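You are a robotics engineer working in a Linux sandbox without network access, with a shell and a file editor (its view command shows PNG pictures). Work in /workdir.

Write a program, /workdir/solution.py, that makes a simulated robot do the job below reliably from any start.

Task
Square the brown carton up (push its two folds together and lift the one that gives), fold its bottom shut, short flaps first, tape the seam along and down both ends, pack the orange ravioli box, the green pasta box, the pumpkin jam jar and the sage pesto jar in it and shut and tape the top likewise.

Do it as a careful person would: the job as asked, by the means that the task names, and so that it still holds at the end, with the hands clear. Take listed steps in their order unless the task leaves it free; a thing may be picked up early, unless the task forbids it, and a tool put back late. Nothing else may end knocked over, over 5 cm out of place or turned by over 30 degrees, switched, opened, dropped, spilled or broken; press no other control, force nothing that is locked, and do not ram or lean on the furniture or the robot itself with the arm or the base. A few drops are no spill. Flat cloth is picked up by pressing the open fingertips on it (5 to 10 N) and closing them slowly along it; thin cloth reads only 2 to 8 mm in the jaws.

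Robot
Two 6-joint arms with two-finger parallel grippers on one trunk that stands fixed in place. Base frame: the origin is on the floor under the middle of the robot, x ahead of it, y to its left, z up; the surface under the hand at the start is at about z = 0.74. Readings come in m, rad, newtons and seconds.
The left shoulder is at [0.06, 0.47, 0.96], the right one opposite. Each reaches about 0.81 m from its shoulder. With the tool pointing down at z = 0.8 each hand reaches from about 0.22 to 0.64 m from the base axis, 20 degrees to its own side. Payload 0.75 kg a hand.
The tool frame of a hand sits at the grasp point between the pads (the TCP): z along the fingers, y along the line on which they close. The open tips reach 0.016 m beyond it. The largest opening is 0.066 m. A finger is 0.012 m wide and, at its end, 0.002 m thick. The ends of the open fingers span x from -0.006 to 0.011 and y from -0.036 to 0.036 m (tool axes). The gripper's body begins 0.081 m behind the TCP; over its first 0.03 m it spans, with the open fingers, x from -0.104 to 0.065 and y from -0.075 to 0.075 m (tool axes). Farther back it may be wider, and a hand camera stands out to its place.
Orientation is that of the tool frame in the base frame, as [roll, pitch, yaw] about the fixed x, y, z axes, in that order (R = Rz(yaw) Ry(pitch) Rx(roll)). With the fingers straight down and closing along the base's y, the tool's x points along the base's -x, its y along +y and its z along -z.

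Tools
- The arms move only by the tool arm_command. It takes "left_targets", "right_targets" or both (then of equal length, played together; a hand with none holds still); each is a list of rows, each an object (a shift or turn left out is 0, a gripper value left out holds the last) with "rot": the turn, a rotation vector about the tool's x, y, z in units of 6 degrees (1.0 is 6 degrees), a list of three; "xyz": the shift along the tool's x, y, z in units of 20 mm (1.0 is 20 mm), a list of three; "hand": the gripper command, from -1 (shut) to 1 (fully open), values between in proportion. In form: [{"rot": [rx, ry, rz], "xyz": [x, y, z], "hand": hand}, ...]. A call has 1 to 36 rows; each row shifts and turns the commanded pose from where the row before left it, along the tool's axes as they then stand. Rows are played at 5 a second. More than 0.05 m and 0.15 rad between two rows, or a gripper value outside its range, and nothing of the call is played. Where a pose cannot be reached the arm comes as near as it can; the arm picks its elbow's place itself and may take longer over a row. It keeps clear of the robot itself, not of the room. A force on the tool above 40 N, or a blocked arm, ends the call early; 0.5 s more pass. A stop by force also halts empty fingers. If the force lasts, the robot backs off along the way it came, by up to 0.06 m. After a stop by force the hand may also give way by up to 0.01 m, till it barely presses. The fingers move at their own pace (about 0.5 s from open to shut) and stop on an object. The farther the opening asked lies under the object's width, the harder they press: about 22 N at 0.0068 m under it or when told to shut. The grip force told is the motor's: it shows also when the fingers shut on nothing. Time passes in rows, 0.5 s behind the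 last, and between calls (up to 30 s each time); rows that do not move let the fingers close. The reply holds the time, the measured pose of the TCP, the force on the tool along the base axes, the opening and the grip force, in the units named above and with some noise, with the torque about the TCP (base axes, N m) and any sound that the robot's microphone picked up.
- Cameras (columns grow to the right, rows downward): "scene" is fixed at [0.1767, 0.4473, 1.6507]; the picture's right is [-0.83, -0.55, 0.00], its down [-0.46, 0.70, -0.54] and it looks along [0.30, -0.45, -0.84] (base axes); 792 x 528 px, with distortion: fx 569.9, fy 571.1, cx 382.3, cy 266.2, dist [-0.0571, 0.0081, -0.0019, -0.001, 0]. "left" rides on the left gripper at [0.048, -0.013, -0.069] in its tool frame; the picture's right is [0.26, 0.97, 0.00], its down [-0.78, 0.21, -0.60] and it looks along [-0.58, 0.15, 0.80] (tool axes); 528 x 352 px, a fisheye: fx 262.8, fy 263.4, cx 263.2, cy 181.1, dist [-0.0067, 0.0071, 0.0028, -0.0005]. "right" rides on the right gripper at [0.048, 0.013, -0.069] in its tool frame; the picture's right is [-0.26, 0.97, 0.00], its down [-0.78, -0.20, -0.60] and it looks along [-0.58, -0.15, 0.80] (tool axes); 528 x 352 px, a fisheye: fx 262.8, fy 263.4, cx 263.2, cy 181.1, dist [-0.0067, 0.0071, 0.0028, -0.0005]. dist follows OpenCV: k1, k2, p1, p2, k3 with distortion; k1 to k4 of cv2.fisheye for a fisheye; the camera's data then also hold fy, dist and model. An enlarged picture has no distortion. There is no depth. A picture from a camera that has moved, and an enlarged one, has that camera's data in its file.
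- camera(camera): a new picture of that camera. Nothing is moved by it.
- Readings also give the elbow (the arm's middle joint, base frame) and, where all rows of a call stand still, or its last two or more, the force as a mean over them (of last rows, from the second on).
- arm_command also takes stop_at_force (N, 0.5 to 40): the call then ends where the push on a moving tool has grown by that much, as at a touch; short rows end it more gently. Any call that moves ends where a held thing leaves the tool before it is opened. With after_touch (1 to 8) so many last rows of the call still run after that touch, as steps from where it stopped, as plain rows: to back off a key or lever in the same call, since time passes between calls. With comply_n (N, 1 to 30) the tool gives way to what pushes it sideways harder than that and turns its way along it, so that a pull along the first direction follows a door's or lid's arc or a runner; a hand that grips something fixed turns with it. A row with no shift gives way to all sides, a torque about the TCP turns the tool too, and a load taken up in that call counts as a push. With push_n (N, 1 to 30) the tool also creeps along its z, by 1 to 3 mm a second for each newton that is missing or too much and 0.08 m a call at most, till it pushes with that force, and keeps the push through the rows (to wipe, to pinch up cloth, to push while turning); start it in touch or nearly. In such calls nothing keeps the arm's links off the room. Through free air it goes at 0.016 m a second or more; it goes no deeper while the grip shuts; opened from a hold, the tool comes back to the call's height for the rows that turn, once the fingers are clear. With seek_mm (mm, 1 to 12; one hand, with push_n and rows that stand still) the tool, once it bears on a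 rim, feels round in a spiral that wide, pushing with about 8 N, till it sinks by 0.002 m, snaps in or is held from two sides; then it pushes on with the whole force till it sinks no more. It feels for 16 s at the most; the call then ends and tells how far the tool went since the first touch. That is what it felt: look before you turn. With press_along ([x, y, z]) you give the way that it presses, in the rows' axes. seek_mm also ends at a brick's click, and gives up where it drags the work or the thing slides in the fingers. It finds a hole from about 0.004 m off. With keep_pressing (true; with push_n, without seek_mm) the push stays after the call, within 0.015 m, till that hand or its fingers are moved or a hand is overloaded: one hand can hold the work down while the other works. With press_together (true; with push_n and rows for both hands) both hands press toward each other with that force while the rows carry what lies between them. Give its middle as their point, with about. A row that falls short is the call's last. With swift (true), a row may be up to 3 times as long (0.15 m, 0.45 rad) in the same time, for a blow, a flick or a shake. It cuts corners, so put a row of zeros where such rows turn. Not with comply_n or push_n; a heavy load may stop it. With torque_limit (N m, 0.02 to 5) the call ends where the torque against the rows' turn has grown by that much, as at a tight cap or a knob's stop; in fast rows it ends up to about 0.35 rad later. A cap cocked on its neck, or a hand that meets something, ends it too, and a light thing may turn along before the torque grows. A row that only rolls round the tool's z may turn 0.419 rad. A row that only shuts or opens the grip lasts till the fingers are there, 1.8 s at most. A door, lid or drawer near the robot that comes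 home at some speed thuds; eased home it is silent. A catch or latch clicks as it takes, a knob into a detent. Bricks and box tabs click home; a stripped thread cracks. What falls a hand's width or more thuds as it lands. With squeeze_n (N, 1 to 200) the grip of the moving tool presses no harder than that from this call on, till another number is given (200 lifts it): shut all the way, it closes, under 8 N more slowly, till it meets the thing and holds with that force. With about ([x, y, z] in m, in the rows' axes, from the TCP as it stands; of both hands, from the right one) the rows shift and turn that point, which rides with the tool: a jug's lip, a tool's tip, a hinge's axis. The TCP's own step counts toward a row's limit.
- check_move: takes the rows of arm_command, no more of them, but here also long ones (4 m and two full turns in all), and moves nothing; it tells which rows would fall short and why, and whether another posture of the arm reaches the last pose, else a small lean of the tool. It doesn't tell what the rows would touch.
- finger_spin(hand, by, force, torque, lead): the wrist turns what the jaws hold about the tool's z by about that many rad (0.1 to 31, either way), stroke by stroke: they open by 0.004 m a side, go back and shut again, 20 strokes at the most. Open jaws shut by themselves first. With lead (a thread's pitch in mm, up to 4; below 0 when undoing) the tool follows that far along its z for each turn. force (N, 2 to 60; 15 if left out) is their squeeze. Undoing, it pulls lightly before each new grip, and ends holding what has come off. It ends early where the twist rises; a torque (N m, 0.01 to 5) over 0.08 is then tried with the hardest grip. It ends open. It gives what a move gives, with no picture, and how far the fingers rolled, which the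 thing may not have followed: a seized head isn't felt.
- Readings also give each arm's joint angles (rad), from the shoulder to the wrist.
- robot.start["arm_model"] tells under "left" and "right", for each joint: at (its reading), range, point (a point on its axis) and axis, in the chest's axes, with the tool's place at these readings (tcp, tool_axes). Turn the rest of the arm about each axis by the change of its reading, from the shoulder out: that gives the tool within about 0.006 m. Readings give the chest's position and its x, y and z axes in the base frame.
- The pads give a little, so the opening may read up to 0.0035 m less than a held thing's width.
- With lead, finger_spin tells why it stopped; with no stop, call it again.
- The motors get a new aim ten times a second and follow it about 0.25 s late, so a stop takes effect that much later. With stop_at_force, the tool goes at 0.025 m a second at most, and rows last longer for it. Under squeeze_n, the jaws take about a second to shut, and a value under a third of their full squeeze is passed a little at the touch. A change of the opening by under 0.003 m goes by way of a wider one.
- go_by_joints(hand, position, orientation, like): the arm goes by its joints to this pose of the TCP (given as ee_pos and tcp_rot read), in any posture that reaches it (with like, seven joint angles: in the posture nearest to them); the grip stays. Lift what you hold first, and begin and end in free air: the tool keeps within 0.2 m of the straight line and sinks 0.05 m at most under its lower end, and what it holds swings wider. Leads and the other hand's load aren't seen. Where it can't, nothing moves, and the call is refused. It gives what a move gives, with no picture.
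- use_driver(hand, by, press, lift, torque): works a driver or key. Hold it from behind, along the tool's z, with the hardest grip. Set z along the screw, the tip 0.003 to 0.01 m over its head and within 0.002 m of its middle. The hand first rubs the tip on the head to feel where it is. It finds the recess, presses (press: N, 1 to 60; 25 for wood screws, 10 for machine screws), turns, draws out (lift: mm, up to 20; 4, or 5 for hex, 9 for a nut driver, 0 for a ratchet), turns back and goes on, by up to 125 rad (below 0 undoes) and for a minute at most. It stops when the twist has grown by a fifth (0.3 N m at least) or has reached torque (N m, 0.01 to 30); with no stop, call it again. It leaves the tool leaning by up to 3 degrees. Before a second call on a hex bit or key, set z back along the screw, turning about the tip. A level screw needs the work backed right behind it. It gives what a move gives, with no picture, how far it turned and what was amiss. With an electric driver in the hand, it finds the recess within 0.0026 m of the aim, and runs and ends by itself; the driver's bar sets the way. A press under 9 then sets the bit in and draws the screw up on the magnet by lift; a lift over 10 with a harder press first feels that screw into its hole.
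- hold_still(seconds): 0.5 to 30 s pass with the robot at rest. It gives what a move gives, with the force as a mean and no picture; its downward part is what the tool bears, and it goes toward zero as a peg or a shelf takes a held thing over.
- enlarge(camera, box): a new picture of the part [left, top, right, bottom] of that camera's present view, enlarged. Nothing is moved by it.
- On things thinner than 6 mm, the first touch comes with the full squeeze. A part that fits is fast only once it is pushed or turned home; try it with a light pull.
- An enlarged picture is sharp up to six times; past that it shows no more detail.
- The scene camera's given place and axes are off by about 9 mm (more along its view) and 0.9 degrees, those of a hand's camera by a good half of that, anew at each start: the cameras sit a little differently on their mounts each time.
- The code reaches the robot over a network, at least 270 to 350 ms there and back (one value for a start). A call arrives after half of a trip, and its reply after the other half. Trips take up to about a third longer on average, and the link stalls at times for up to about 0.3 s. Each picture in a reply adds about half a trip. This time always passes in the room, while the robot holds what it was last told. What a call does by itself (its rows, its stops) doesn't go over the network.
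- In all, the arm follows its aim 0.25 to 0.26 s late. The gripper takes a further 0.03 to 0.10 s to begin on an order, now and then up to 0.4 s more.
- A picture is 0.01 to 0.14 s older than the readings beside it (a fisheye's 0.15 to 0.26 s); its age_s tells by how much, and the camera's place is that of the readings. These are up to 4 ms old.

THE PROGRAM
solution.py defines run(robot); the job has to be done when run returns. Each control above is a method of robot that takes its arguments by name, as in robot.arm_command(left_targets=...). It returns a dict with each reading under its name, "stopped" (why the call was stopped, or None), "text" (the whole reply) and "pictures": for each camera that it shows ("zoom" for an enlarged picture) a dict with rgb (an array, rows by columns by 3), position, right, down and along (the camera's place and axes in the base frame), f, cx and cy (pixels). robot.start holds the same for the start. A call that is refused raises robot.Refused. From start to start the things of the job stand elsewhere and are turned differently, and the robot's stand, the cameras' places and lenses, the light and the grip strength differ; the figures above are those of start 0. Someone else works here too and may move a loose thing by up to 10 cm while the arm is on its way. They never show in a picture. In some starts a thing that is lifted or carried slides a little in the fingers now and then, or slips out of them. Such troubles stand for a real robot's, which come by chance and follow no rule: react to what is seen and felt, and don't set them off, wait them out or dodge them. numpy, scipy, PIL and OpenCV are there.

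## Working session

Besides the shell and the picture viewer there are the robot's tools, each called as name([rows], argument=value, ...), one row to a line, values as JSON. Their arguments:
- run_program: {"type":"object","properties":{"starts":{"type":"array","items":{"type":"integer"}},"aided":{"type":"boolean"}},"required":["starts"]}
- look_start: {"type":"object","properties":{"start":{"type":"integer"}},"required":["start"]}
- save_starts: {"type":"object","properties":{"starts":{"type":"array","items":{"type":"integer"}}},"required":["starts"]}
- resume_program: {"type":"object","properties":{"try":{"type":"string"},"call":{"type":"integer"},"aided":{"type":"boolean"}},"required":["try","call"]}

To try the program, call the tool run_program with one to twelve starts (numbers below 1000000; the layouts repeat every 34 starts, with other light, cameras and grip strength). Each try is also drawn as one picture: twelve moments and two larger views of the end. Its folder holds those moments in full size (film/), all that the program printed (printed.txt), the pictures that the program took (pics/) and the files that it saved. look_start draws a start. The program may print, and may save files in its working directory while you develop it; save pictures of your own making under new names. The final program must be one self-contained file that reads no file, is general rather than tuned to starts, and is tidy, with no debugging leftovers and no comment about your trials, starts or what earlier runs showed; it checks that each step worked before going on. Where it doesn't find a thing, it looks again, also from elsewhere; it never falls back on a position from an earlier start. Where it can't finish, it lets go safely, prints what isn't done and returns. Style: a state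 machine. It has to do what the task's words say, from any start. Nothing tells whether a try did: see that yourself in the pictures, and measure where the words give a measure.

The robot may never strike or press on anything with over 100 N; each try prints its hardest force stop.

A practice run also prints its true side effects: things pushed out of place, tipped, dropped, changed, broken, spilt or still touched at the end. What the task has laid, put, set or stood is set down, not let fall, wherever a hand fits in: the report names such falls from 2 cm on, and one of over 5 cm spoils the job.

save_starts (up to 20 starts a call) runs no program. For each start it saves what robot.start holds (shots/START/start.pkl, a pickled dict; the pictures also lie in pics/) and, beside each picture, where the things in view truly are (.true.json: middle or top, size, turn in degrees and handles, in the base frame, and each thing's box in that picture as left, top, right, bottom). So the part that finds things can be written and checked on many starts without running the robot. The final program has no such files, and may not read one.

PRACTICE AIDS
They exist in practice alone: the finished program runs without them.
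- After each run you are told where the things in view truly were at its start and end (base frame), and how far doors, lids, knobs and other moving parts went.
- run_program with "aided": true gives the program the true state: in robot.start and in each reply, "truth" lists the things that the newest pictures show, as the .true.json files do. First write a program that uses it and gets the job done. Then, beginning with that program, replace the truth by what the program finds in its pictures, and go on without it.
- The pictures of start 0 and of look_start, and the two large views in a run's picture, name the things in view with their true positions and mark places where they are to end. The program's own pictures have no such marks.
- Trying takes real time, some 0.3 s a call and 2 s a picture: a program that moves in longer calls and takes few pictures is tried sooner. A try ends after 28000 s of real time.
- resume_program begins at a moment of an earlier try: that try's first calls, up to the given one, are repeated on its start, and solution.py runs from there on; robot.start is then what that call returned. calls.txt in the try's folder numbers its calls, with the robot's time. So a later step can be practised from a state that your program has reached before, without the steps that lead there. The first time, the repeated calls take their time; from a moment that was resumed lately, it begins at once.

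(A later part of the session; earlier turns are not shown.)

```bash
cd /workdir && sed -n 1,450p src/d_job.py
```

```text
# ----------------------------------------------------------------------------------------- the job

PINCH = HEIGHT / 2 + FLAP - 0.034           # from the carton's middle to where a flap is pinched
PIVOT = 0.026                               # from the middle of an end wall toward the top, where it balances
WALL = HALF + ROLLER                        # from the carton's middle to the roller on an end wall
SETBACKS = 12                               # after so many, the job is given up
BERTHS = {"orange ravioli box": (0.003, 0.066, -4, 22), "green pasta box": (0.003, -0.066, -4, 22),
          "pumpkin jam jar": (0.034, 0, 6, 0), "sage pesto jar": (-0.028, 0, -14, 0)}     # across, along, lean, tilt


class Job:
    """The state machine. Each state is a method that returns the name of the next one, or None at the end."""

    def __init__(self, robot):
        self.rig = Rig(robot)
        self.left, self.right = self.rig.arms
        self.eyes = Eyes(self.rig)
        self.state = "survey"
        self.box = None                     # the carton, as it was last seen or is now expected
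        self.suspects = []                  # what else it may look like after the last step
        self.board = self.edge = self.spot = None       # the gift board, the table's near edge, the place for taping
        self.goods, self.good = {}, None    # those that wait to be packed, and the one that is due
        self.held = None                    # the hand that holds this one, and where it took it
        self.slipped = set()                # the goods that have fallen from a hand
        self.gun = self.home = None         # where the tape gun lies, None once it is taken up, and where it belongs
        self.way = 1                        # which way the wrist is rolled over to take the gun
        self.lead = NONE                    # by how much the gun's roller is off its reading
        self.bare = TAPE_WAY                # where tape is still wanted
        self.twist = 0.0                    # by how much the right jaws turn a flap that they grip
        self.spring = {1: 4.0, -1: 4.0}     # by how much the corners spring back, either way
        self.tries = Counter()
        self.setbacks = 0
        self.faults = []

    def step(self):
        try:
            self.state = getattr(self, self.state)()
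        except (Trouble, self.rig.robot.Refused) as trouble:
            print(f"{self.state}: {trouble}")
            self.setbacks += 1
            self.state = "recover" if self.setbacks < SETBACKS + 4 else "report"

    def retry(self, what, limit):
        """Count an attempt at something, in the carton's present stance; how many there were before."""
        key = what, self.box and self.box.stance
        self.tries[key] += 1
        if self.tries[key] > limit:
            self.setbacks = max(self.setbacks, SETBACKS)
            raise Trouble(f"no success with {what}")
        return self.tries[key] - 1

    def park(self):
        self.rig.rise(CLEAR)
        self.rig.enter([resting(arm) for arm in self.rig.arms])

    def find_carton(self, arms=None):
        self.box = self.eyes.carton([self.box, *self.suspects], arms, 40 if self.suspects else 20)
        self.suspects = []
        return self.box

    def home_in(self, arm, thing, grasp, see, distances):
        """Near a thing with the hand at grasp(thing), and see(sight, thing) at each distance; None unless it stays put."""
        for distance in distances:
            aim = grasp(thing)
            self.rig.reach(self.rig.only(arm, aim.moved(-distance * aim.axes[:, 2])), pace=0.025)
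            before, thing = thing, see(self.eyes.close_look(arm), thing)
            if thing is None or not thing.near(before, 0.04, 25):
                return None
        return thing if thing.near(before, 0.012, 8) else None

    # Keeping track

    def survey(self):
        self.eyes.calibrate()
        box = self.eyes.carton([Carton(Place([0.4, -0.2, 0], 0), LYING, 2)], turns=30)
        self.board, self.goods = self.eyes.board(list(BERTHS))
        self.gun = self.eyes.gun(Place([0.42, -0.52, 0], 0), 60)
        self.edge = min(0.31, box.middle[0] - 0.15)
        self.box, self.spot = box, choose_spot(self.board, self.edge)
        return "draw_near"

    def review(self):
        """Go on from what the carton now looks like."""
        if self.home and not (self.gun and self.gun.near(self.home, 0.028, 16)):
            return "straighten_gun"
        box = self.find_carton()
        if box.stance == LYING:
            return "stand_up" if box.corner > 67 else "square_up" if box.corner > 30 else "draw_near"
        if box.stance == UPRIGHT and self.goods:
            return "next_good" if box.flaps[1] < -42 else "spread_flap"
        self.bare = self.eyes.bare(box) if box.taped else TAPE_WAY
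        if self.bare and self.tries["taping", box.stance] < 4:
            return "line_up"
        if not box.taped:
            raise Trouble("the tape does not hold the flaps")
        if self.bare:
            self.faults.append(f"the tape on the {'bottom' if box.stance == ON_FLAPS else 'top'} has gaps")
        return "turn_over" if box.stance == ON_FLAPS else "finish"

    def recover(self):
        """Put back what a hand holds, and get both hands clear."""
        rig = self.rig
        if self.home and not self.gun and self.holds(self.right, 0.012):
            return "return_gun"
        if self.held and self.holds(self.held[0], 0.025):
            arm, grasp = self.held
            rig.rise(0.99, [arm])
            rig.travel(*[rig.only(arm, aim) for aim in (raised([grasp], 0.99)[0], grasp.moved(0.02 * Z))], learn=1.0)
            rig.go(rig.only(arm, grasp), pace=SLOW)
        self.held = None
        for arm in rig.arms:
            arm.restart()
            arm.work_at(TIP)
            rig.grip(arm, min(OPEN, arm.opening + 0.03))
        rig.go([arm.aim.moved(0.02 * (Z - arm.axes[:, 2])) for arm in rig.arms], pace=SLOW)
        self.park()
        return "report" if self.setbacks >= SETBACKS else "review" if self.box else "survey"

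    def holds(self, arm, width):
        """Whether shut jaws stay wider than a width."""
        self.rig.grip(arm, 0.0, 3)
        return arm.opening > width

    def finish(self):
        self.park()
        return "report"

    def report(self):
        stance = self.box.stance if self.box else LYING
        undone = [*["the carton is not squared up"] * (stance == LYING),
                  *["its bottom is not shut and taped"] * (stance == LYING or stance == ON_FLAPS and not self.box.taped),
                  *[f"the {name} is not packed" for name in (self.goods if self.box else BERTHS)],
                  *["its top is not shut and taped"] * (stance != UPRIGHT or not self.box.taped),
                  *["the tape gun is not back in its place"] * bool(self.home and not self.gun), *self.faults]
        print("Not done: " + "; ".join(undone) if undone else "Done.")

    # Squaring the carton up

    def draw_near(self):
        """Slide the flat carton to where both hands reach its folds with ease."""
        rig, flat = self.rig, self.box
        goal = choose_flat_place(rig, flat, self.board, self.goods.values(), self.gun, self.edge)
        self.note("goal", goal.middle - flat.middle, goal.yaw - flat.yaw)
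        if not flat.near(goal, 0.005, 1):
            above = on_flat(flat, 0.02)
            rig.enter(raised(above, 0.92), above, on_flat(goal, 0))
            rig.reach(above, pace=0.025)
            rig.bear(on_flat(flat, 0), 9)
            ups = [arm.point[2] - aim.point[2] for arm, aim in zip(rig.arms, on_flat(flat, 0))]
            rig.insist(lambda s: [aim.moved(Z * up, -6 * Z) for aim, up in zip(on_flat(flat.toward(goal, s), 0), ups)],
                       2, 0.01, learn=0)
            rig.go(on_flat(goal, 0.03), learn=1.0)
            self.box, self.suspects = goal, [Carton(goal, LYING, 2)] * int(flat.corner > 8)
            self.find_carton()
        return "square_up"

    def square_up(self):
        """The left hand is the stop; the right one pushes its fold toward it, and both bend the corners far over."""
        rig, box = self.rig, self.box
        margin, lean = ((0.018, 21), (0.022, 17), (0.026, 24))[self.retry("squaring up", 12) % 3]
        fold = at_height(box.point(0, (LENGTH + WIDTH * cos(box.corner)) / 2), TABLE)
        right = on_folds(fold, box.v, box.corner, 0, 0)[1]
        beside = Aim(fold + margin * box.v + 0.014 * Z, leaning(box.v, lean), opening=0.04), right.moved(-margin * box.v)
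        beside = raised(beside, TABLE + 0.014)
        self.suspects = [Carton(box, LYING, corner) for corner in (2, 26, 62)]
        rig.enter(raised(beside, 0.92), beside)
        rig.reach(lifted(beside, 0.025), pace=0.025)
        rig.reach(beside)
        if box.corner < 12:
            fold, angle = self.crack(beside)
        else:
            rig.bear((beside[0].moved(-0.012 * Z), None), 8.5)
            fold, angle = self.left.point, box.corner
        if angle is None or not self.crease(fold, angle):
            rig.go([arm.aim.moved(0.03 * arm.side * box.v + 0.01 * Z) for arm in rig.arms], pace=SLOW)
        return "review"

    def crack(self, beside):
        """Push the flat carton's folds together and lift the right one; the left fold, and the angle it gave by."""
        rig, v = self.rig, self.box.v
        if not rig.bear(lifted(beside, -0.012), 8.5):
            return None, None
        left, right = (Aim(arm.point, aim.axes) for arm, aim in zip(rig.arms, beside))
        floor = right.point[2]
        rig.go((left.moved(NONE, -5 * Z), right.moved(0.006 * Z)), pace=SLOW)
        rig.reach((None, right.moved(0.0038 * Z)), within=0.002)
        right = right.moved(v * ((left.point - right.point) @ v - 0.378) + 0.0038 * Z)
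        for _ in range(3):
            rig.go((None, right.moved(-0.008 * v)), pace=SLOW, learn=0.7)
            rig.go((None, right.moved(NONE, 5 * v)), pace=SLOW, learn=0.7)
            self.note("planted", self.right.point[2] - floor, (self.left.point - self.right.point) @ v)
            if abs(self.right.point[2] - floor - 0.004) < 0.002:
                break
        rig.go((left.moved(NONE, -6 * v - 9 * Z), right.moved(NONE, 14 * v)), pace=SLOW)
        rig.go((None, right.moved(NONE, 20 * v)), pace=SLOW)
        self.note("span", self.left.point - left.point, self.right.point - right.point, self.left.force, self.right.force)
        span = (self.left.point - self.right.point) @ v
        right = right.moved(v * ((self.right.point - right.point) @ v))

        def lifting(height, push):
            point = right.point + Z * height + v * (span - np.sqrt(span ** 2 - height ** 2))
            return None, Aim(point, right.axes, push * unit(left.point - point))

        def given():
            return span - norm(self.left.point - self.right.point)
        if self.left.point[2] < left.point[2] + 0.003 and rig.go(*[lifting(up, 25) for up in (0, 0.03, 0.06, 0.095)], pace=0.004):
            self.note("given", given(), self.left.force, self.right.force)
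            for push in (32, 39):
                if given() < 0.022:
                    rig.go(lifting(0.1, push), pace=0.004)
                    self.note("more", given(), self.left.force, self.right.force)
            if 0.013 < given() < 0.037 and self.left.point[2] < left.point[2] + 0.006:
                return at_height(self.left.point, left.point[2] + 0.001), corner_at(LENGTH + WIDTH - given())
            rig.go((left, lifting(0.05, 14)[1]), pace=SLOW)
        rig.go(*[(left, lifting(0.005, push)[1]) for push in (10, -10)], pace=SLOW)
        return None, None

    def crease(self, fold, angle):
        """Bend the corners far past square and keep them there, so that they spring back to about square."""
        rig, v = self.rig, self.box.v

        def opening(s):
            now = mix(angle, 138, s)
            return on_folds(fold, v, now, 62 * ramp(now, 58, 138), mix(5, 3, ramp(now, 70, 100)))

        def easing(s):
            left, right = on_folds(fold, v, mix(138, 96, s), mix(62, 12, s), 2 * (1 - s))
            return left, right.moved(Z * 0.014 * ramp(s, 0.3, 1), right.force)
        if not (rig.go(opening(0), pace=SLOW) and rig.follow(lambda s: opening(0.55 * s), 0.012)
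                and rig.insist(lambda s: opening(0.55 + 0.45 * s), 2, 0.012, learn=0.5)):
            return False
        self.note("deep", norm(self.left.point - self.right.point))
        rig.wait(100)
        rig.insist(easing, 3, 0.01, learn=0.5)
        self.note("eased", self.left.force, self.right.force)
        rig.go((self.left.aim.moved(0.018 * v - 0.004 * Z), None), pace=0.004)
        rig.go((self.left.aim.moved(0.02 * v + 0.03 * Z), self.right.aim.moved(-0.03 * v + 0.01 * Z)), pace=SLOW)
        rig.go((self.left.aim.moved(0.02 * v + 0.04 * Z), self.right.aim.moved(-0.02 * v + 0.04 * Z)), learn=1.0)
        self.box = Carton(Place(fold - v * (HALF + 0.02), self.box.yaw), LYING, 78)
        self.suspects = [Carton(self.box, LYING, 42)]
        return True

    def stand_up(self):
        """Lift the carton by its upper bottom flap, and stand it on its top flaps."""
        rig = self.rig
        box, goal = self.box, Place(at_height(self.spot.middle - 0.015 * Y + 0.01 * X, ON_FLAPS), 15)
        top = WIDTH * sin(box.corner) + CARD
        grasp = Place(at_height(box.point(-PINCH, -WIDTH / 2 * cos(box.corner)), TABLE + top), box.yaw)
        end = Place(goal.point(WIDTH / 2, 0, PINCH), goal.yaw)

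        def swung(s, slant):
            tilt = mix(15, 95, s)
            slope = min(tilt - 6, 56)
            diagonal = (PINCH + HEIGHT / 2 + FLAP) * sin(slope) + mix(top, WIDTH + CARD, ramp(s, 0, 0.4)) * cos(slope)
            height = max(top + 0.018, diagonal + 0.02 * ramp(s, 0.1, 0.6))
            place = Place(at_height(mix(grasp.middle, end.middle, s), TABLE + height), mix(box.yaw, end.yaw, ramp(s, 0.5, 1)))
            return by_flap(place, tilt, slant)
        up = max((0.002, -0.012, 0.017)[self.retry("standing the carton up", 6) % 3], 0.891 - grasp.middle[2])
        slant = max(range(0, 31, 6), key=lambda slant: self.right.room([swung(s, slant)[1] for s in np.linspace(0, 1, 9)]))
        before = by_flap(Place(grasp.point(-0.057, 0, up + 0.013), box.yaw), 15, slant, OPEN)
        rig.enter(lifted(before, 0.1), before, *samples(lambda s: swung(s, slant)))
        rig.reach(before, pace=0.025)
        rig.reach(by_flap(Place(grasp.point(up=up), box.yaw), 15, slant, OPEN))
        self.note("astride", slant)
        rig.go(by_flap(Place(grasp.point(0.003, 0, 0.018), box.yaw), 15, slant, 0.0), pace=0.003)
        rig.grip(self.right, 0.0, 3)
        self.box, self.suspects = Carton(goal, ON_FLAPS, box.corner), [box]
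        rig.follow(lambda s: swung(0.5 * s, slant), learn=0.7)
        rig.follow(lambda s: swung(0.5 + 0.5 * s, slant), learn=0.7)
        self.note("swung", self.right.opening)
        rig.go(lifted(by_flap(end, 93, slant), 0.012), pace=0.01, learn=0.7)
        rig.go(lifted(by_flap(end, 90, slant), -0.003), pace=SLOW)
        self.note("down")
        rig.grip(self.right, 0.04)
        return "review"

    def line_up(self):
        """Bring the carton to the work spot, with its corners square."""
        for tries in range(9):
            box = self.box
            empty = box.stance == ON_FLAPS and box.flaps[:2].max() < 20
            if not (box.near(self.spot, 0.028 + 0.002 * tries, 7) and gun_stretch(box) < 0.574 + 0.0015 * tries
                    and gap_between(outline(box, WIDTH / 2 + CARD, HALF), outline(self.board, 0.1, 0.15)) > 0.008):
                (self.shift if empty else self.slide)(box.at(self.spot))
            elif abs(box.corner - 91) > 3 + tries / 3 and empty:
                self.true_up(1 if box.corner < 90 else -1)
            else:
                return "hold_seam" if box.taped else "fold_short_flap"
        raise Trouble("the carton does not line up")

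    def by_long_flap(self, wall, along=0.0):
        """The right jaws on an upright long flap, turned back by what they were seen to twist the carton."""
        return by_flap(Place(wall.point(0, along, PINCH), wall.yaw - self.twist), 90, 0)[1]

    def shift(self, goal):
        """Lift the open carton by its near flap, and set it down at a goal."""
        rig = self.rig
        grasp, end = ((None, self.by_long_flap(box.long_wall(-1))) for box in (self.box, goal))
        rig.enter((None, grasp[1].moved(0.08 * Z).opened(OPEN)), end)
        rig.reach(lifted(grasp, 0.05), grasp)
        rig.grip(self.right, 0.0, 3)
        rig.go(lifted(grasp, 0.018), lifted(end, 0.018), pace=0.01, learn=1.0)
        rig.go(lifted(end, -0.003), pace=SLOW)
        rig.grip(self.right, 0.04)
        self.box = goal
        self.twist = np.clip(self.twist + self.find_carton().yaw - goal.yaw, -9, 9)

    def true_up(self, side):
        """Hold one long flap and push the other long wall along, a little past square, for the corners spring back."""
        rig, box = self.rig, self.box
        held = box.long_wall(side)
        grasp = self.by_long_flap(held, -0.04).opened(OPEN)
        beside = on_corner(held, side, box.corner, 0.03)[0]
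        rig.enter((beside.moved(0.14 * Z + 0.02 * held.v), grasp.moved(0.08 * Z)), (beside, grasp))
        rig.reach((beside, grasp.moved(0.05 * Z)), (beside, grasp), pace=0.025)
        rig.grip(self.right, 0.0, 3)
        rig.insist(lambda s: on_corner(held, side, mix(box.corner - 10 * side, 91 + self.spring[side] * side, s)), 2, SLOW)
        self.note("pushed")
        rig.go(on_corner(held, side, 90 - 10 * side, 0.02), pace=SLOW)
        rig.grip(self.right, 0.04)
        self.box = Carton(Place(held.point(-side * WIDTH / 2), held.yaw), ON_FLAPS, 91, box.flaps)
        self.spring[side] = np.clip(self.spring[side] + side * (91 - self.find_carton().corner), -3, 15)

    # Shutting one end

    def fold_short_flap(self):
        """One hand folds a short flap far over, the right one first; the other keeps the light carton from sliding."""
        rig, box = self.rig, self.box
        standing = [k for k in (1, 0) if box.flaps[2 + k] < 64]
        if not standing:
            return "fold_far_flap"
        if 6 < box.flaps[1] < 28:
            return "spread_flap"
        self.retry("the short flaps", 8)

        def hands(angle, off, gap):
            pair = on_ends(box, gap)
            pair[standing[0]] = on_short_flaps(box, angle, off)[standing[0]]
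            return pair

        def folding(s):
            angle = 138 * ramp(s, 0.1, 1)
            return hands(angle, mix(0.028, 0.004, ramp(s, 0, 0.2)), 0)
        wide = hands(0, 0.028, 0.028)
        rig.enter(raised(wide), wide, *samples(folding, 36))
        rig.reach(wide, pace=0.025)
        rig.go(folding(0), pace=SLOW, learn=0.7)
        if not rig.insist(folding, 5, 0.009):
            raise Trouble("a short flap jams")
        self.note("bent")
        rig.wait(8)
        rig.follow(lambda s: hands(mix(138, 92, s), 0.004 + 0.02 * s * s, 0.02 * ramp(s, 0.5, 1)), 0.012, learn=1.0)
        box.flaps[2 + standing[0]] = 80
        self.find_carton()
        return "fold_short_flap"

    def fold(self, pair, angle, force):
        """Shut a long flap that stands at an angle, with a hand at pair(angle, distance from the flap), and bear on it."""
        def path(s):
            now = mix(angle - 15, 80, s)
            return pair(now, mix(0.018, 0.004, ramp(now, angle, max(35, angle + 10))))
        rig = self.rig
        rig.go(path(0), pace=0.009)
        for part in range(5):
            moved = rig.follow(lambda s: path((part + s) / 5), 0.009, learn=0.6)
            self.note("fold", *[arm.force for arm in rig.arms])
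            if not moved or max(norm(arm.point - arm.aim.point) for arm in rig.arms) > 0.019:
                raise Trouble("a long flap jams")
        rig.bear(pair(90, 0.01), force, 0.03)

    def fold_far_flap(self):
        """The short flaps spring up and would jam the far one, so the right hand holds them down meanwhile."""
        rig, box = self.rig, self.box
        self.retry("the long flaps", 7)
        far, tuck = box.flaps[1], box.flaps[:2].max() < 28
        edge = FLAP * cos(box.flaps[2:].min()) - CARD
        start = outside(on_far_flap, box, far)[0], (between_short_flaps(box, edge + 0.02, 0.035) if tuck
                                                    else on_near_wall(box).moved(-0.02 * box.u))
        rig.enter(raised(start), start, (on_far_flap(box, 90, 0)[0], start[1]))
        rig.reach(start, pace=0.025)
        if not tuck:
            rig.go((None, on_near_wall(box)), pace=SLOW, learn=0.7)
        else:
            rig.go((None, between_short_flaps(box, edge - 0.013, 0.035)), pace=SLOW, learn=1.0)
            rig.grip(self.right, OPEN)
            self.note("clamped", self.right.opening, self.right.force, self.right.point - box.point(up=HEIGHT / 2))
            for up in np.linspace(edge - 0.013, -0.023, 5)[1:]:
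                rig.go((None, between_short_flaps(box, up, OPEN)), pace=0.004, learn=0.6)
                self.note("held", self.right.opening, self.right.force, self.right.point - box.point(up=HEIGHT / 2))
                if self.right.force[2] > 25:
                    break
        self.suspects = [Carton(box, box.stance, box.corner, [box.flaps[0], angle, 80, 80]) for angle in (15, 50)]
        self.fold(lambda angle, off: on_far_flap(box, angle, off), far, 15)
        self.note("far", self.left.point - on_far_flap(box, 90, 0.004)[0].point)
        if tuck:
            rig.grip(self.right, 0.03)
        else:
            rig.go((None, start[1]), pace=SLOW)
        box.flaps[1:] = 90
        if self.find_carton([self.right]).flaps[1] < 78:
            raise Trouble("the far flap is not shut")
        return "fold_near_flap"

    def fold_near_flap(self):
        """The left hand still bears on the far flap, which keeps the short ones down and the carton in place."""
        rig, box = self.rig, self.box
        start = outside(on_near_flap, box, box.flaps[0])
        rig.enter(raised(start), start, on_near_flap(box, 90, 0))
        rig.reach(start, pace=0.025)
        self.suspects = [Carton(box, box.stance, box.corner, [angle, 50, 85, 85]) for angle in (box.flaps[0], 50)]
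        self.fold(lambda angle, off: on_near_flap(box, angle, off), box.flaps[0], 13)
        self.note("near", self.right.point - on_near_flap(box, 90, 0.004)[1].point)
        return "hold_flaps"

    def hold_flaps(self):
        """The left hand takes over both long flaps, so that the right one is free for the tape gun."""
        rig, box = self.rig, self.box
        rig.grip(self.right, 0.02)
        rig.follow(lambda s: on_far_flap(box, mix(90, 35, s), 0.004 + 0.02 * s * s), 0.012, learn=1.0)
        above = astride_seam(box, 25, 0.015)
        rig.reach(lifted(on_far_flap(box, 35, 0.024), 0.04), lifted(above, 0.02), above)
        self.note("above")
        rig.insist(lambda s: astride_seam(box, mix(25, 83, s), mix(0.015, 0.007, ramp(s, 0, 0.3))), 3, SLOW)
        rig.bear(astride_seam(box, 90, 0.011), 20, 0.03)
        rig.go((None, self.right.aim.moved(0.04 * Z)), pace=0.01, learn=1.0)
        box.flaps[:] = 90
        if self.find_carton([self.right]).flaps[:2].min() < 78:
            raise Trouble("the long flaps are not shut")
        return "fetch_gun"

    def hold_seam(self):
        """The left hand steadies a carton whose tape is to be mended."""
        above = astride_seam(self.box, 90, 0.035)
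        self.rig.enter(raised(above), above)
        self.rig.reach(above, pace=0.025)
        self.rig.bear(astride_seam(self.box, 90, 0.011), 20, 0.03)
        return "fetch_gun"

    # Taping

    def near_gun(self, grasp, posture):
        """Bring the right hand over the tape gun's handle, at grasp(gun); the gun."""
        rig, right = self.rig, self.right
        for _ in range(4):
            gun = self.eyes.gun(self.gun or self.home, 60 if self.gun else 180)
            rig.swing((None, right.solve(grasp(gun).moved(0.16 * Z), posture)), (None, grasp(gun).opening))
            gun = self.home_in(right, gun, grasp, lambda sight, last: self.eyes.gun_in(sight, last, 20), (0.075, 0.065))
            if gun:
```

```bash
cd /workdir && sed -n 451,892p src/d_job.py
```

```text
                return gun
        raise Trouble("the tape gun is not where it was seen")

    def fetch_gun(self):
        rig, right, box = self.rig, self.right, self.box
        self.suspects = [Carton(box, box.stance, box.corner, [50, 50, 85, 85])]
        self.retry("fetching the tape gun", 6)
        self.way = np.sign(right.postures(on_handle(self.gun, 1))[0][5])
        gun = self.near_gun(lambda gun: on_gun(right, gun, self.way), rolled_over(self.way))
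        grip = on_gun(right, gun, self.way)
        rig.reach((None, grip))
        rig.grip(right, 0.0, 6, squeeze_n=12)
        self.gun, self.home = None, self.home or gun
        rig.go((None, grip.moved(0.11 * Z + 0.025 * gun.u).opened(None)), pace=0.012)
        rig.go((None, grip.moved(0.26 * Z + 0.025 * gun.u).opened(0.0)), learn=1.0)
        rig.grip(right, 0.0, 3, squeeze_n=200)
        self.note("gun up", right.opening)
        self.check_gun()
        return "tape_start"

    def check_gun(self):
        if not 0.012 < self.right.opening < 0.03:
            raise Trouble("the tape gun is not held right")

    def at_seam(self, along, up, rake):
        """The right hand's aim for a station of the roller."""
        return with_gun(self.box, along, up, rake).moved(self.lead + self.box.u * 0.011 * ramp(along, 0.04, WALL))

    def sight(self, along, up, rake):
        """Show the roller to the left hand's camera, and lead the right hand by what the roller is off."""
        for higher in (0, 0.012):
            self.rig.reach((None, self.at_seam(along, up + higher, rake)))
            self.check_gun()
            roller = self.eyes.roller(self.box)
            if roller is not None and norm(self.right.point - roller) < 0.045:
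                self.lead = self.right.point - roller
                self.note("lead", self.lead @ self.box.axes)
                return

    def dab(self, aim, normal, first, limit):
        """Press the roller on till tape is heard to come off the roll; how far off the face that was, or None."""
        rig, heard, opening = self.rig, self.rig.sounds.count("rip"), self.right.opening
        for off in np.arange(first, limit, -0.003):
            moved = rig.go((None, aim.moved(normal * off, -normal)), pace=SLOW, learn=0.5)
            if rig.sounds.count("rip") > heard:
                return off
            if not moved or self.right.opening > opening + 0.002 or self.right.force @ normal > 27 - 16 * normal[2]:
                break
        self.note("miss", off, self.right.opening - opening)
        return None

    def dabs(self, stations, normal, stand_off, search=(0,)):
        """Dab the tape on one face at the stations where it is wanted, at first also beside them; False if none took it."""
        rig, first, limit, count = self.rig, stand_off - 0.004, -0.033, 0
        for station in stations:
            way = np.copysign(min(abs(station[0]), HALF) - min(0, station[1]), station[0])
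            if np.abs(np.subtract(self.bare, way)).min() > 0.025:
                continue
            self.check_gun()
            for aside in search[:1 if count and (normal @ Z == 0 or station[0] > 0.08) else None]:
                aim = self.at_seam(*station).moved(aside * self.box.u)
                rig.reach((None, aim.moved(normal * stand_off)), within=0.004)
                off = self.dab(aim, normal, first, limit)
                self.note(str([round(x * 1000) if abs(x) < 1 else round(x) for x in station]) + f" {int(off is not None)}{'SNAP' * rig.sounds.count('snap')}", off or 0, aside)
                if off is not None:
                    count, first, limit, stand_off = count + 1, off + 0.009, off - 0.021, off + 0.022
                rig.go((None, aim.moved(normal * stand_off)), pace=0.01, learn=1.0)
                if off is not None:
                    self.lead = self.lead + aside * self.box.u
                    break
        return count > 0 or self.box.taped

    def tape_start(self):
        rig, box = self.rig, self.box
        again = self.retry("taping", 4)
        self.lead = NONE
        self.right.work_at(HELD_ROLLER)
        rig.enter(*[(None, self.at_seam(*station)) for station in (
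            (-WALL - 0.04, 0.08, 0), (-WALL, -0.05, -55), (0, 0, 18), (WALL, 0, 68))])
        rig.travel((None, self.at_seam(-WALL - 0.02, 0.05, -55)))
        self.sight(-WALL - 0.02, 0.035, -55)
        rig.travel((None, self.at_seam(-WALL - 0.03, 0.02, -55)))
        rig.sounds = ""
        if not self.dabs([(-WALL, up, -55) for up in (-0.042, -0.025, -0.009)], -box.v, 0.028, (0, 0.015, -0.015)) and not again:
            raise Trouble("no tape sticks to the first end wall")
        rig.travel((None, self.at_seam(-WALL - 0.014, -0.008, -10)), (None, self.at_seam(-WALL - 0.012, 0.035, 0)))
        self.sight(-0.1, 0.036, 18)
        self.dabs([(along, ROLLER, 18) for along in (-0.094, -0.068)], Z, 0.018)
        self.sight(-0.042, 0.03, 18)
        if not self.dabs([(along, ROLLER, 18) for along in (-0.042, -0.016)], Z, 0.014):
            raise Trouble("no tape sticks to the flaps")
        box.flaps[:], box.taped = 90, True
        self.sight(-0.016, 0.03, 18)
        return "hold_beside"

    def hold_beside(self):
        rig, box = self.rig, self.box
        rig.go((self.left.aim.moved(0.05 * Z), None), pace=0.012, learn=1.0)
        rig.reach(beside_seam(box, 0.05), beside_seam(box, 0.015))
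        rig.bear(beside_seam(box, 0.004), 18)
        return "tape_end"

    def tape_end(self):
        rig = self.rig
        self.dabs([(along, ROLLER, 18) for along in (0.012, 0.04, 0.068, 0.092, 0.112)], Z, 0.014, (0, 0.014, -0.014))
        rig.travel((None, self.at_seam(WALL + 0.03, 0.04, 30)), (None, self.at_seam(WALL + 0.04, 0.012, 68)), learn=1.0)
        self.dabs([(WALL, up, 68) for up in (-0.004, -0.021, -0.038)], self.box.v, 0.036, (0, 0.015, -0.015))
        return "cut"

    def cut(self):
        self.rig.travel(*[(None, self.at_seam(*station)) for station in (
            (WALL + 0.04, -0.04, 60), (WALL + 0.045, 0.03, 35), (WALL + 0.045, 0.11, 20))])
        self.note("cut")
        return "return_gun"

    def return_gun(self):
        """The gun hangs nose down in the jaws, and swings level as the nose comes to bear on the table."""
        rig, right, home = self.rig, self.right, self.home
        grip = on_gun(right, home, self.way).opened(None)
        rig.go((self.left.aim.moved(0.05 * Z), None), pace=0.012, learn=1.0)
        rig.rise(CLEAR, [self.left])
        rig.enter((resting(self.left), None))
        rig.rise(CLEAR - 0.03, [right])
        right.work_at(TIP)
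        rig.swing((None, right.solve(grip.moved(0.33 * Z), rolled_over(self.way))))
        self.note("over")
        rig.reach((None, grip.moved(0.17 * Z + 0.05 * home.u)))
        rig.go((None, grip.moved(0.1 * Z + 0.025 * home.u)), pace=0.01)
        self.note("nose")
        rig.go((None, grip.moved(0.04 * Z + 0.004 * home.u)), (None, grip), pace=0.01)
        self.note("laid")
        self.leave_gun(grip)
        return "review" if self.setbacks < SETBACKS else "recover"

    def leave_gun(self, grip):
        """Let go of the tape gun, and see how it lies."""
        self.rig.grip(self.right, 0.05, squeeze_n=200)
        self.rig.reach((None, grip.moved(0.07 * Z).opened(0.05)))
        self.gun = self.eyes.gun_in(self.eyes.close_look(self.right), self.home, 60)

    def straighten_gun(self):
        """Drag the tape gun back to where it belongs."""
        rig, right = self.rig, self.right
        self.retry("laying the tape gun back", 4)
        self.gun = self.near_gun(lambda gun: on_handle(gun, -1), rolled_over(0))
        if not self.gun.near(self.home, 0.02, 10):
            gun = Place(self.gun.middle, self.home.yaw + wrap(self.gun.yaw - self.home.yaw))
            rig.reach((None, on_handle(gun, -1)))
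            rig.grip(right, 0.0, 5)
            rig.insist(lambda s: (None, on_handle(gun.toward(self.home, s), -1).moved(0.003 * Z).opened(0.0)), 2, SLOW)
            self.leave_gun(on_handle(self.home, -1))
        return "review"

    # Turning the carton over

    def slide(self, goal):
        """Take the carton between both hands, and bring it to a goal."""
        rig, box = self.rig, self.box
        wide = on_ends(box, 0.03)
        rig.enter(raised(wide), wide, *samples(lambda s: on_ends(box.toward(goal, s))))
        rig.reach(wide, on_ends(box, 0.018), pace=0.025)
        rig.go(on_ends(box), on_ends(box, -0.003, 10), pace=SLOW)
        gap = (self.left.point - self.right.point) @ box.v / 2 - HALF - 0.004
        self.note("clamped", gap)

        def carried(s):
            return lifted(on_ends(box.toward(goal, ramp(s, 0.1, 0.9)), gap, 10), 0.01 * min(ramp(s, 0, 0.1), ramp(s, 1, 0.9)))
        if not rig.insist(carried, 3, 0.01, learn=0.6):
            raise Trouble("sliding stopped")
        self.note("slid")
        rig.go(on_ends(goal, gap), on_ends(goal, gap + 0.025), pace=SLOW, learn=1.0)
        self.box = goal
        self.find_carton()

    def turn_over(self):
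        """Take the carton between two fingertips, and roll both hands half a turn."""
        rig = self.rig
        self.retry("turning the carton over", 4)
        goal = choose_packing_place(self.home, self.board, self.edge)
        self.slide(self.box.at(goal))
        box = self.box
        first, last = Place(box.point(up=-PIVOT), box.yaw), Place(goal.point(up=PIVOT - 0.002), goal.yaw)

        def rolled(s, gap, force=SQUEEZE):
            place, high = first.toward(last, ramp(s, 0.15, 0.85)), min(ramp(s, 0, 0.15), 1 - ramp(s, 0.85, 1))
            return on_pivots(Place(at_height(place.middle, mix(place.middle[2], 0.91, high)), place.yaw),
                             180 * ramp(s, 0.1, 0.87), gap, force)
        wide = rolled(0, 0.03, 0)
        self.park()
        rig.enter(raised(rolled(0, 0.07, 0), 0.9), wide, *samples(lambda s: rolled(s, 0), 24))
        rig.reach(wide, rolled(0, 0.018, 0), pace=0.025)
        rig.go(rolled(0, 0, 0), rolled(0, -0.003), pace=SLOW)
        gap = (self.left.point - self.right.point) @ box.v / 2 - HALF - 0.001
        self.note("clamped", gap, self.left.force, self.right.force)
        self.box, self.suspects = Carton(goal, UPRIGHT, 180 - box.corner), [box]
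        for part in range(4):
            if not rig.follow(lambda s: rolled((part + s) / 4, gap), 0.012, learn=0.6):
                raise Trouble("turning stopped")
            self.note("rolled", norm(self.left.point - self.right.point))
        rig.go(rolled(1, gap, 0), rolled(1, gap + 0.025, 0), pace=SLOW, learn=1.0)
        self.park()
        return "review"

    # Packing

    def spread_flap(self):
        """Bend the far flap outward, far over if the hand is to get into the carton; the left holds the near one."""
        rig, box = self.rig, self.box
        self.retry("spreading the far flap", 5)
        first, last = -box.flaps[1] - 5, 105 if box.stance == UPRIGHT and self.goods else 25
        start = in_long_flaps(box, -box.flaps[0], -CARD / 2)[0].opened(OPEN), in_long_flaps(box, first, 0.018)[1]
        rig.enter(raised(start), start, (start[0], in_long_flaps(box, last, 0)[1]))
        rig.reach(lifted(start, 0.04), start, pace=0.025)
        rig.grip(self.left, 0.0, 4)
        rig.insist(lambda s: (None, in_long_flaps(box, mix(first, last, ramp(s, 0.1, 1)), mix(0.018, 0.002, ramp(s, 0, 0.2)))[1]),
                   4, 0.009)
        self.note("spread")
        rig.wait(6)
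        rig.follow(lambda s: (None, in_long_flaps(box, last * mix(1, 0.45, s), 0.002 + 0.02 * s * s)[1]), 0.012, learn=1.0)
        rig.grip(self.left, 0.04)
        box.flaps[1] = 0.55 * (box.flaps[1] - last)
        return "review"

    def others(self):
        """The goods that wait for their turn."""
        return [good for name, good in self.goods.items() if name != self.good.name]

    def obstacles(self):
        return [carton_solid(self.box), *map(good_solid, self.others())]

    def next_good(self):
        name, self.good = next(iter(self.goods.items()))
        self.retry(f"the {name}", 9)
        guesses = [Good(name, self.good.middle, self.good.yaw, tipped).standing(self.board)
                   for tipped in (False, True)[:1 + (name in self.slipped and not self.good.round)]]
        try:
            good = self.eyes.good(self.left if self.good.middle[1] > -0.2 else self.right, guesses, self.obstacles())
        except Trouble:
            if name not in self.slipped or np.any(np.abs(self.box.local(self.good.middle)[:2]) > [WIDTH, HALF + 0.02]):
                raise
            self.faults.append(f"the {self.goods.pop(name).name} fell into the carton")
            return "review"
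        self.good = self.goods[name] = good.standing(self.board)
        return "pack" if packing_grasp(self.right, self.good, self.box)[0] < 0.03 else "bring_near"

    def pick(self, arm, planned):
        """Grip the good that is due, with a grasp planned for where it was seen; the grasp, or None if it was missed."""
        rig, seen = self.rig, self.good
        rig.rise(CLEAR)
        rig.enter([None if other is arm else resting(other) for other in rig.arms])
        rig.enter(rig.only(arm, raised([planned.moved(-0.1 * planned.axes[:, 2])], 0.99)[0]), rig.only(arm, planned))
        good = self.home_in(arm, seen, lambda good: planned.carried(seen, good),
                            lambda sight, last: self.eyes.good_in(sight, last, 20, self.obstacles()), (0.1, 0.045))
        if good is None:
            return None
        grasp, self.good = planned.carried(seen, good), good
        rig.reach(rig.only(arm, grasp.moved(-0.03 * grasp.axes[:, 2])), within=0.002)
        rig.go(rig.only(arm, grasp), pace=SLOW)
        rig.grip(arm, 0.0, 5)
        self.note("gripped", arm.opening)
        if abs(arm.opening - good.size[1]) > 0.007:
            rig.grip(arm, OPEN)
            return None
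        self.held = arm, grasp.opened(None)
        return self.held[1]

    def carry(self, *aims, **options):
        """Move the held good through some aims. A stop may be a false reading, or the good may have slipped out."""
        arm, good = self.held[0], self.good
        for way in (aims, aims[-1:]):
            if self.rig.go(*[self.rig.only(arm, aim) for aim in way], **options) and arm.opening > 0.025:
                return
            if not self.holds(arm, 0.025):
                self.goods[good.name] = good.at(Place(arm.point, good.yaw))
                self.slipped.add(good.name)
                raise Trouble(f"the {good.name} slipped out")
        raise Trouble(f"something is in the way of the {good.name}")

    def bring_near(self):
        """The left hand sets the good down where the right one gets at it."""
        rig, left = self.rig, self.left
        grasp = self.pick(left, fetching_grasp(left, self.good, self.box)[1])
        if grasp:
            goal = choose_relay(rig, self.good, grasp, self.others(), self.box, self.board, self.edge)
            release = grasp.carried(self.good, goal)
            self.note("relay", goal.middle, goal.yaw)
            self.carry(grasp.moved(0.075 * Z), learn=1.0)
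            self.carry(release.moved(0.08 * Z), learn=1.0)
            self.carry(release.moved(0.02 * Z), learn=1.0)
            rig.go((release.moved(-0.002 * Z), None), pace=0.004)
            rig.grip(left, OPEN)
            self.held, self.goods[goal.name] = None, goal
            rig.go((left.aim.moved(-0.05 * left.aim.axes[:, 2]), None), learn=1.0)
        return "next_good"

    def pack(self):
        rig, right = self.rig, self.right
        grasp = self.pick(right, packing_grasp(right, self.good, self.box)[1])
        if not grasp:
            return "next_good"
        berth = in_carton(self.box, self.good, *BERTHS[self.good.name])
        entry = berth.moved(-self.box.v * self.box.local(berth.point - 0.09 * berth.axes[:, 2])[1])
        above = raised([entry], 0.99)[0]
        self.carry(raised([grasp], 0.99)[0], learn=1.0)
        if not rig.swing((None, right.solve(above, right.planned))):
            self.carry(right.aim)
        self.carry(above.moved(-0.03 * Z), learn=1.0)
        self.note("above")
        self.carry(entry.moved(0.015 * Z), pace=0.01)
        rig.go((None, berth.moved(0.008 * Z)), (None, berth), pace=0.01)
        self.note("in")
        rig.grip(right, OPEN)
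        self.held = None
        del self.goods[self.good.name]
        rig.go((None, berth.moved(-0.04 * berth.axes[:, 2])), (None, entry.moved(0.07 * Z)), pace=0.01, learn=1.0)
        self.note("out")
        return "review"


# ------------------------------------------------------------------------------------- choices

def outline(place, half_u, half_v):
    return np.array([place.point(a * half_u, b * half_v) for a, b in ((1, 1), (-1, 1), (-1, -1), (1, -1))])


def gap_between(one, other):
    """Width of the widest strip along a side that parts two rectangles; below zero where they overlap."""
    normals = [unit(level(corners[0] - corners[k])) for corners in (one, other) for k in (1, 3)]
    return max(max((one @ n).min() - (other @ n).max(), (other @ n).min() - (one @ n).max()) for n in normals)


def gun_stretch(box):
    """How far the right arm has to stretch to tape both end walls."""
    arm = Arm("right")
    arm.work = HELD_ROLLER
    return max(arm.stretch(with_gun(box, *station)) for station in ((-WALL - 0.02, 0.02, -55), (WALL + 0.03, 0, 68)))


def choose_spot(board, edge):
    """Where to shut and tape the carton: off the board, on the table, and with both its ends in the gun's reach."""
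    def cost(spot):
        gap = gap_between(outline(spot, WIDTH / 2 + CARD, HALF), outline(board, 0.1, 0.15))
        x, y = spot.middle[:2]
        return norm([x - 0.355, y + 0.15 + 0.4 * (x - 0.35)]) + 10 * max(0, 0.02 - gap) + 5 * max(0, edge + 0.085 - x)
    return min((Place([x, y, TABLE], 43.5 - 75 * (x - 0.35) + 100 * (y + 0.15))
                for x in np.arange(0.335, 0.42, 0.01) for y in np.arange(-0.22, -0.12, 0.005)), key=cost)


def choose_flat_place(rig, flat, board, goods, gun, edge):
    """The nearest place for the flat carton at which both hands get at its folds, and it can rise past the robot."""
    board = outline(board, 0.1, 0.15)
    goods = [outline(good, *good.size[:2] / 2) for good in goods]
    gun = [outline(Place(gun.point(*GUN_ROLL), gun.yaw), ROLL, ROLL), outline(Place(gun.point(0, -0.03), gun.yaw), 0.154, 0.033)]

    def reach(place):
        left = rig.left.stretch(Aim(at_height(place.point(0, 0.2), TABLE), leaning(place.v, 24)))
        right = rig.right.stretch(Aim(at_height(place.point(0, -0.2), TABLE), leaning(-place.v, 21)))
        return (norm(place.middle - flat.middle) + 0.002 * abs(place.yaw - flat.yaw) + 5 * max(0, left - 0.54)
                + 2 * max(0, 0.29 - right) + 0.015 * max(0, place.yaw - 18) + 3 * max(0, edge + 0.07 - place.middle[0])
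                + 6 * max(0, 0.19 - outline(place, 0.126, 0.185)[:, 0].min()))

    def cost(place):
        carton = outline(place, 0.126, 0.185)
        tip, left, right = (outline(Place(place.point(0, along), place.yaw), *half) for along, half in (
            (0.185, (0.02, 0.02)), (0.23, (0.04, 0.045)), (-0.225, (0.04, 0.04))))
        return (reach(place) + 6 * max(0, 0.02 - gap_between(carton, board), 0.015 - gap_between(tip, board))
                + 4 * max(0, *[0.004 - gap_between(left, good) for good in goods])
                + 6 * max(0, *[0.008 - gap_between(room, part) for room in (carton, right) for part in gun]))
    others = [Place(flat.middle + [x, y, 0], flat.yaw + yaw) for x in np.arange(-0.09, 0.061, 0.015)
              for y in np.arange(-0.075, 0.121, 0.015) for yaw in range(-24, 31, 6)]
    best = min(sorted(others, key=reach)[:600], key=cost)
    return flat.at(best) if cost(best) < cost(flat) - 0.04 else flat


def choose_packing_place(gun, board, edge):
    """Where to fill the carton: square to both hands, and far enough right to leave room beside it."""
    def cost(place):
        carton = outline(place, WIDTH / 2 + CARD, HALF)
        return (norm(level(place.middle - [0.385, -0.215, 0])) + 5 * max(0, edge + 0.075 - place.middle[0])
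                + 10 * max(0, 0.035 - gap_between(carton, outline(gun, 0.154, 0.063)))
                + 10 * max(0, 0.03 - gap_between(carton, outline(board, 0.1, 0.15))))
    return min((Place([x, y, UPRIGHT], 8) for x in np.arange(0.365, 0.43, 0.01) for y in np.arange(-0.235, -0.12, 0.01)),
               key=cost)


def crowding(aim, box):
    """How far a hand comes into the room that the open carton needs."""
    points = box.local(hand_corners(aim))
    across = WIDTH / 2 + 0.02 + FLAP * (points[:, 2] > 0) * (points[:, 0] > 0)
    inside = np.minimum(across - np.abs(points[:, 0]), HALF + 0.02 - np.abs(points[:, 1]))
    return max(0, inside.max())


def grip_sides(arm, good):
    """The level directions to which the hand's camera may point when it grips a good."""
    if good.round:
        return [turn(Z, yaw) @ unit(level(arm.shoulder - good.middle)) for yaw in (0, 30, -30)]
    return [good.u, -good.u]


def packing_grasp(arm, good, box):
    """What speaks against the right hand's taking a good as it stands, and the best grasp."""
    def cost(aim):
        roll = abs(arm.postures(aim)[0][5])
        return 10 * max(0, arm.stretch(aim) - 0.59) + 2 * crowding(aim, box) + 0.003 * roll + max(0, roll - 2.6)
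    best = min((on_good(good, side, 0) for side in grip_sides(arm, good)), key=cost)
    return cost(best), best


def fetching_grasp(arm, good, box):
    """What speaks against a hand's fetching a good, and its grasp: as upright as its reach and the carton allow."""
    def cost(option):
        side, lean, sideways = option
        aim = on_good(good, *option)
        return (max(0, arm.stretch(aim) - 0.575) + 2 * crowding(aim, box) + 0.00005 * lean + 0.0003 * abs(sideways)
                + 0.00004 * sideways ** 2 - 0.002 * side @ unit(arm.shoulder - good.middle))
    best = min(((side, lean, sideways) for side in grip_sides(arm, good) for lean in range(0, 41, 5)
                for sideways in range(-28, 29, 4)), key=cost)
    return cost(best), on_good(good, *best)


def choose_relay(rig, good, grasp, others, box, board, edge):
    """The good at a free place that both hands reach."""
    def cost(goal):
        release = grasp.carried(good, goal)
        corners = outline(goal, *good.size[:2] / 2)
        clear_of_rim = max(gap_between(corners, outline(board, 0.1, 0.15)),
                           ([0.1, 0.15] - np.abs(board.local(corners)[:, :2])).min())
        nearest = min([gap_between(corners, outline(other, *other.size[:2] / 2)) for other in others] + [1])
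        return (3 * max(0, rig.right.stretch(on_good(goal, -Y, 0)) - 0.565) + packing_grasp(rig.right, goal, box)[0]
                + 4 * max(0, rig.left.stretch(release) - 0.575) + 4 * crowding(release, box)
                + 0.8 * max(0, 0.012 - clear_of_rim) + 6 * max(0, 0.035 - nearest)
                + 6 * max(0, edge + 0.04 - goal.middle[0]) + 0.05 * abs(goal.middle[0] - 0.36)
                + 0.02 * max(0, abs(rig.left.postures(release)[0][5]) - 1.2))
    return min((good.at(Place([x, y, 0], good.yaw + spin)).standing(board) for x in np.arange(0.28, 0.43, 0.02)
                for y in np.arange(-0.03, 0.11, 0.02) for spin in range(-90, 91, 30)), key=cost)


def run(robot):
    job = Job(robot)
    while job.state:
        job.step()
```

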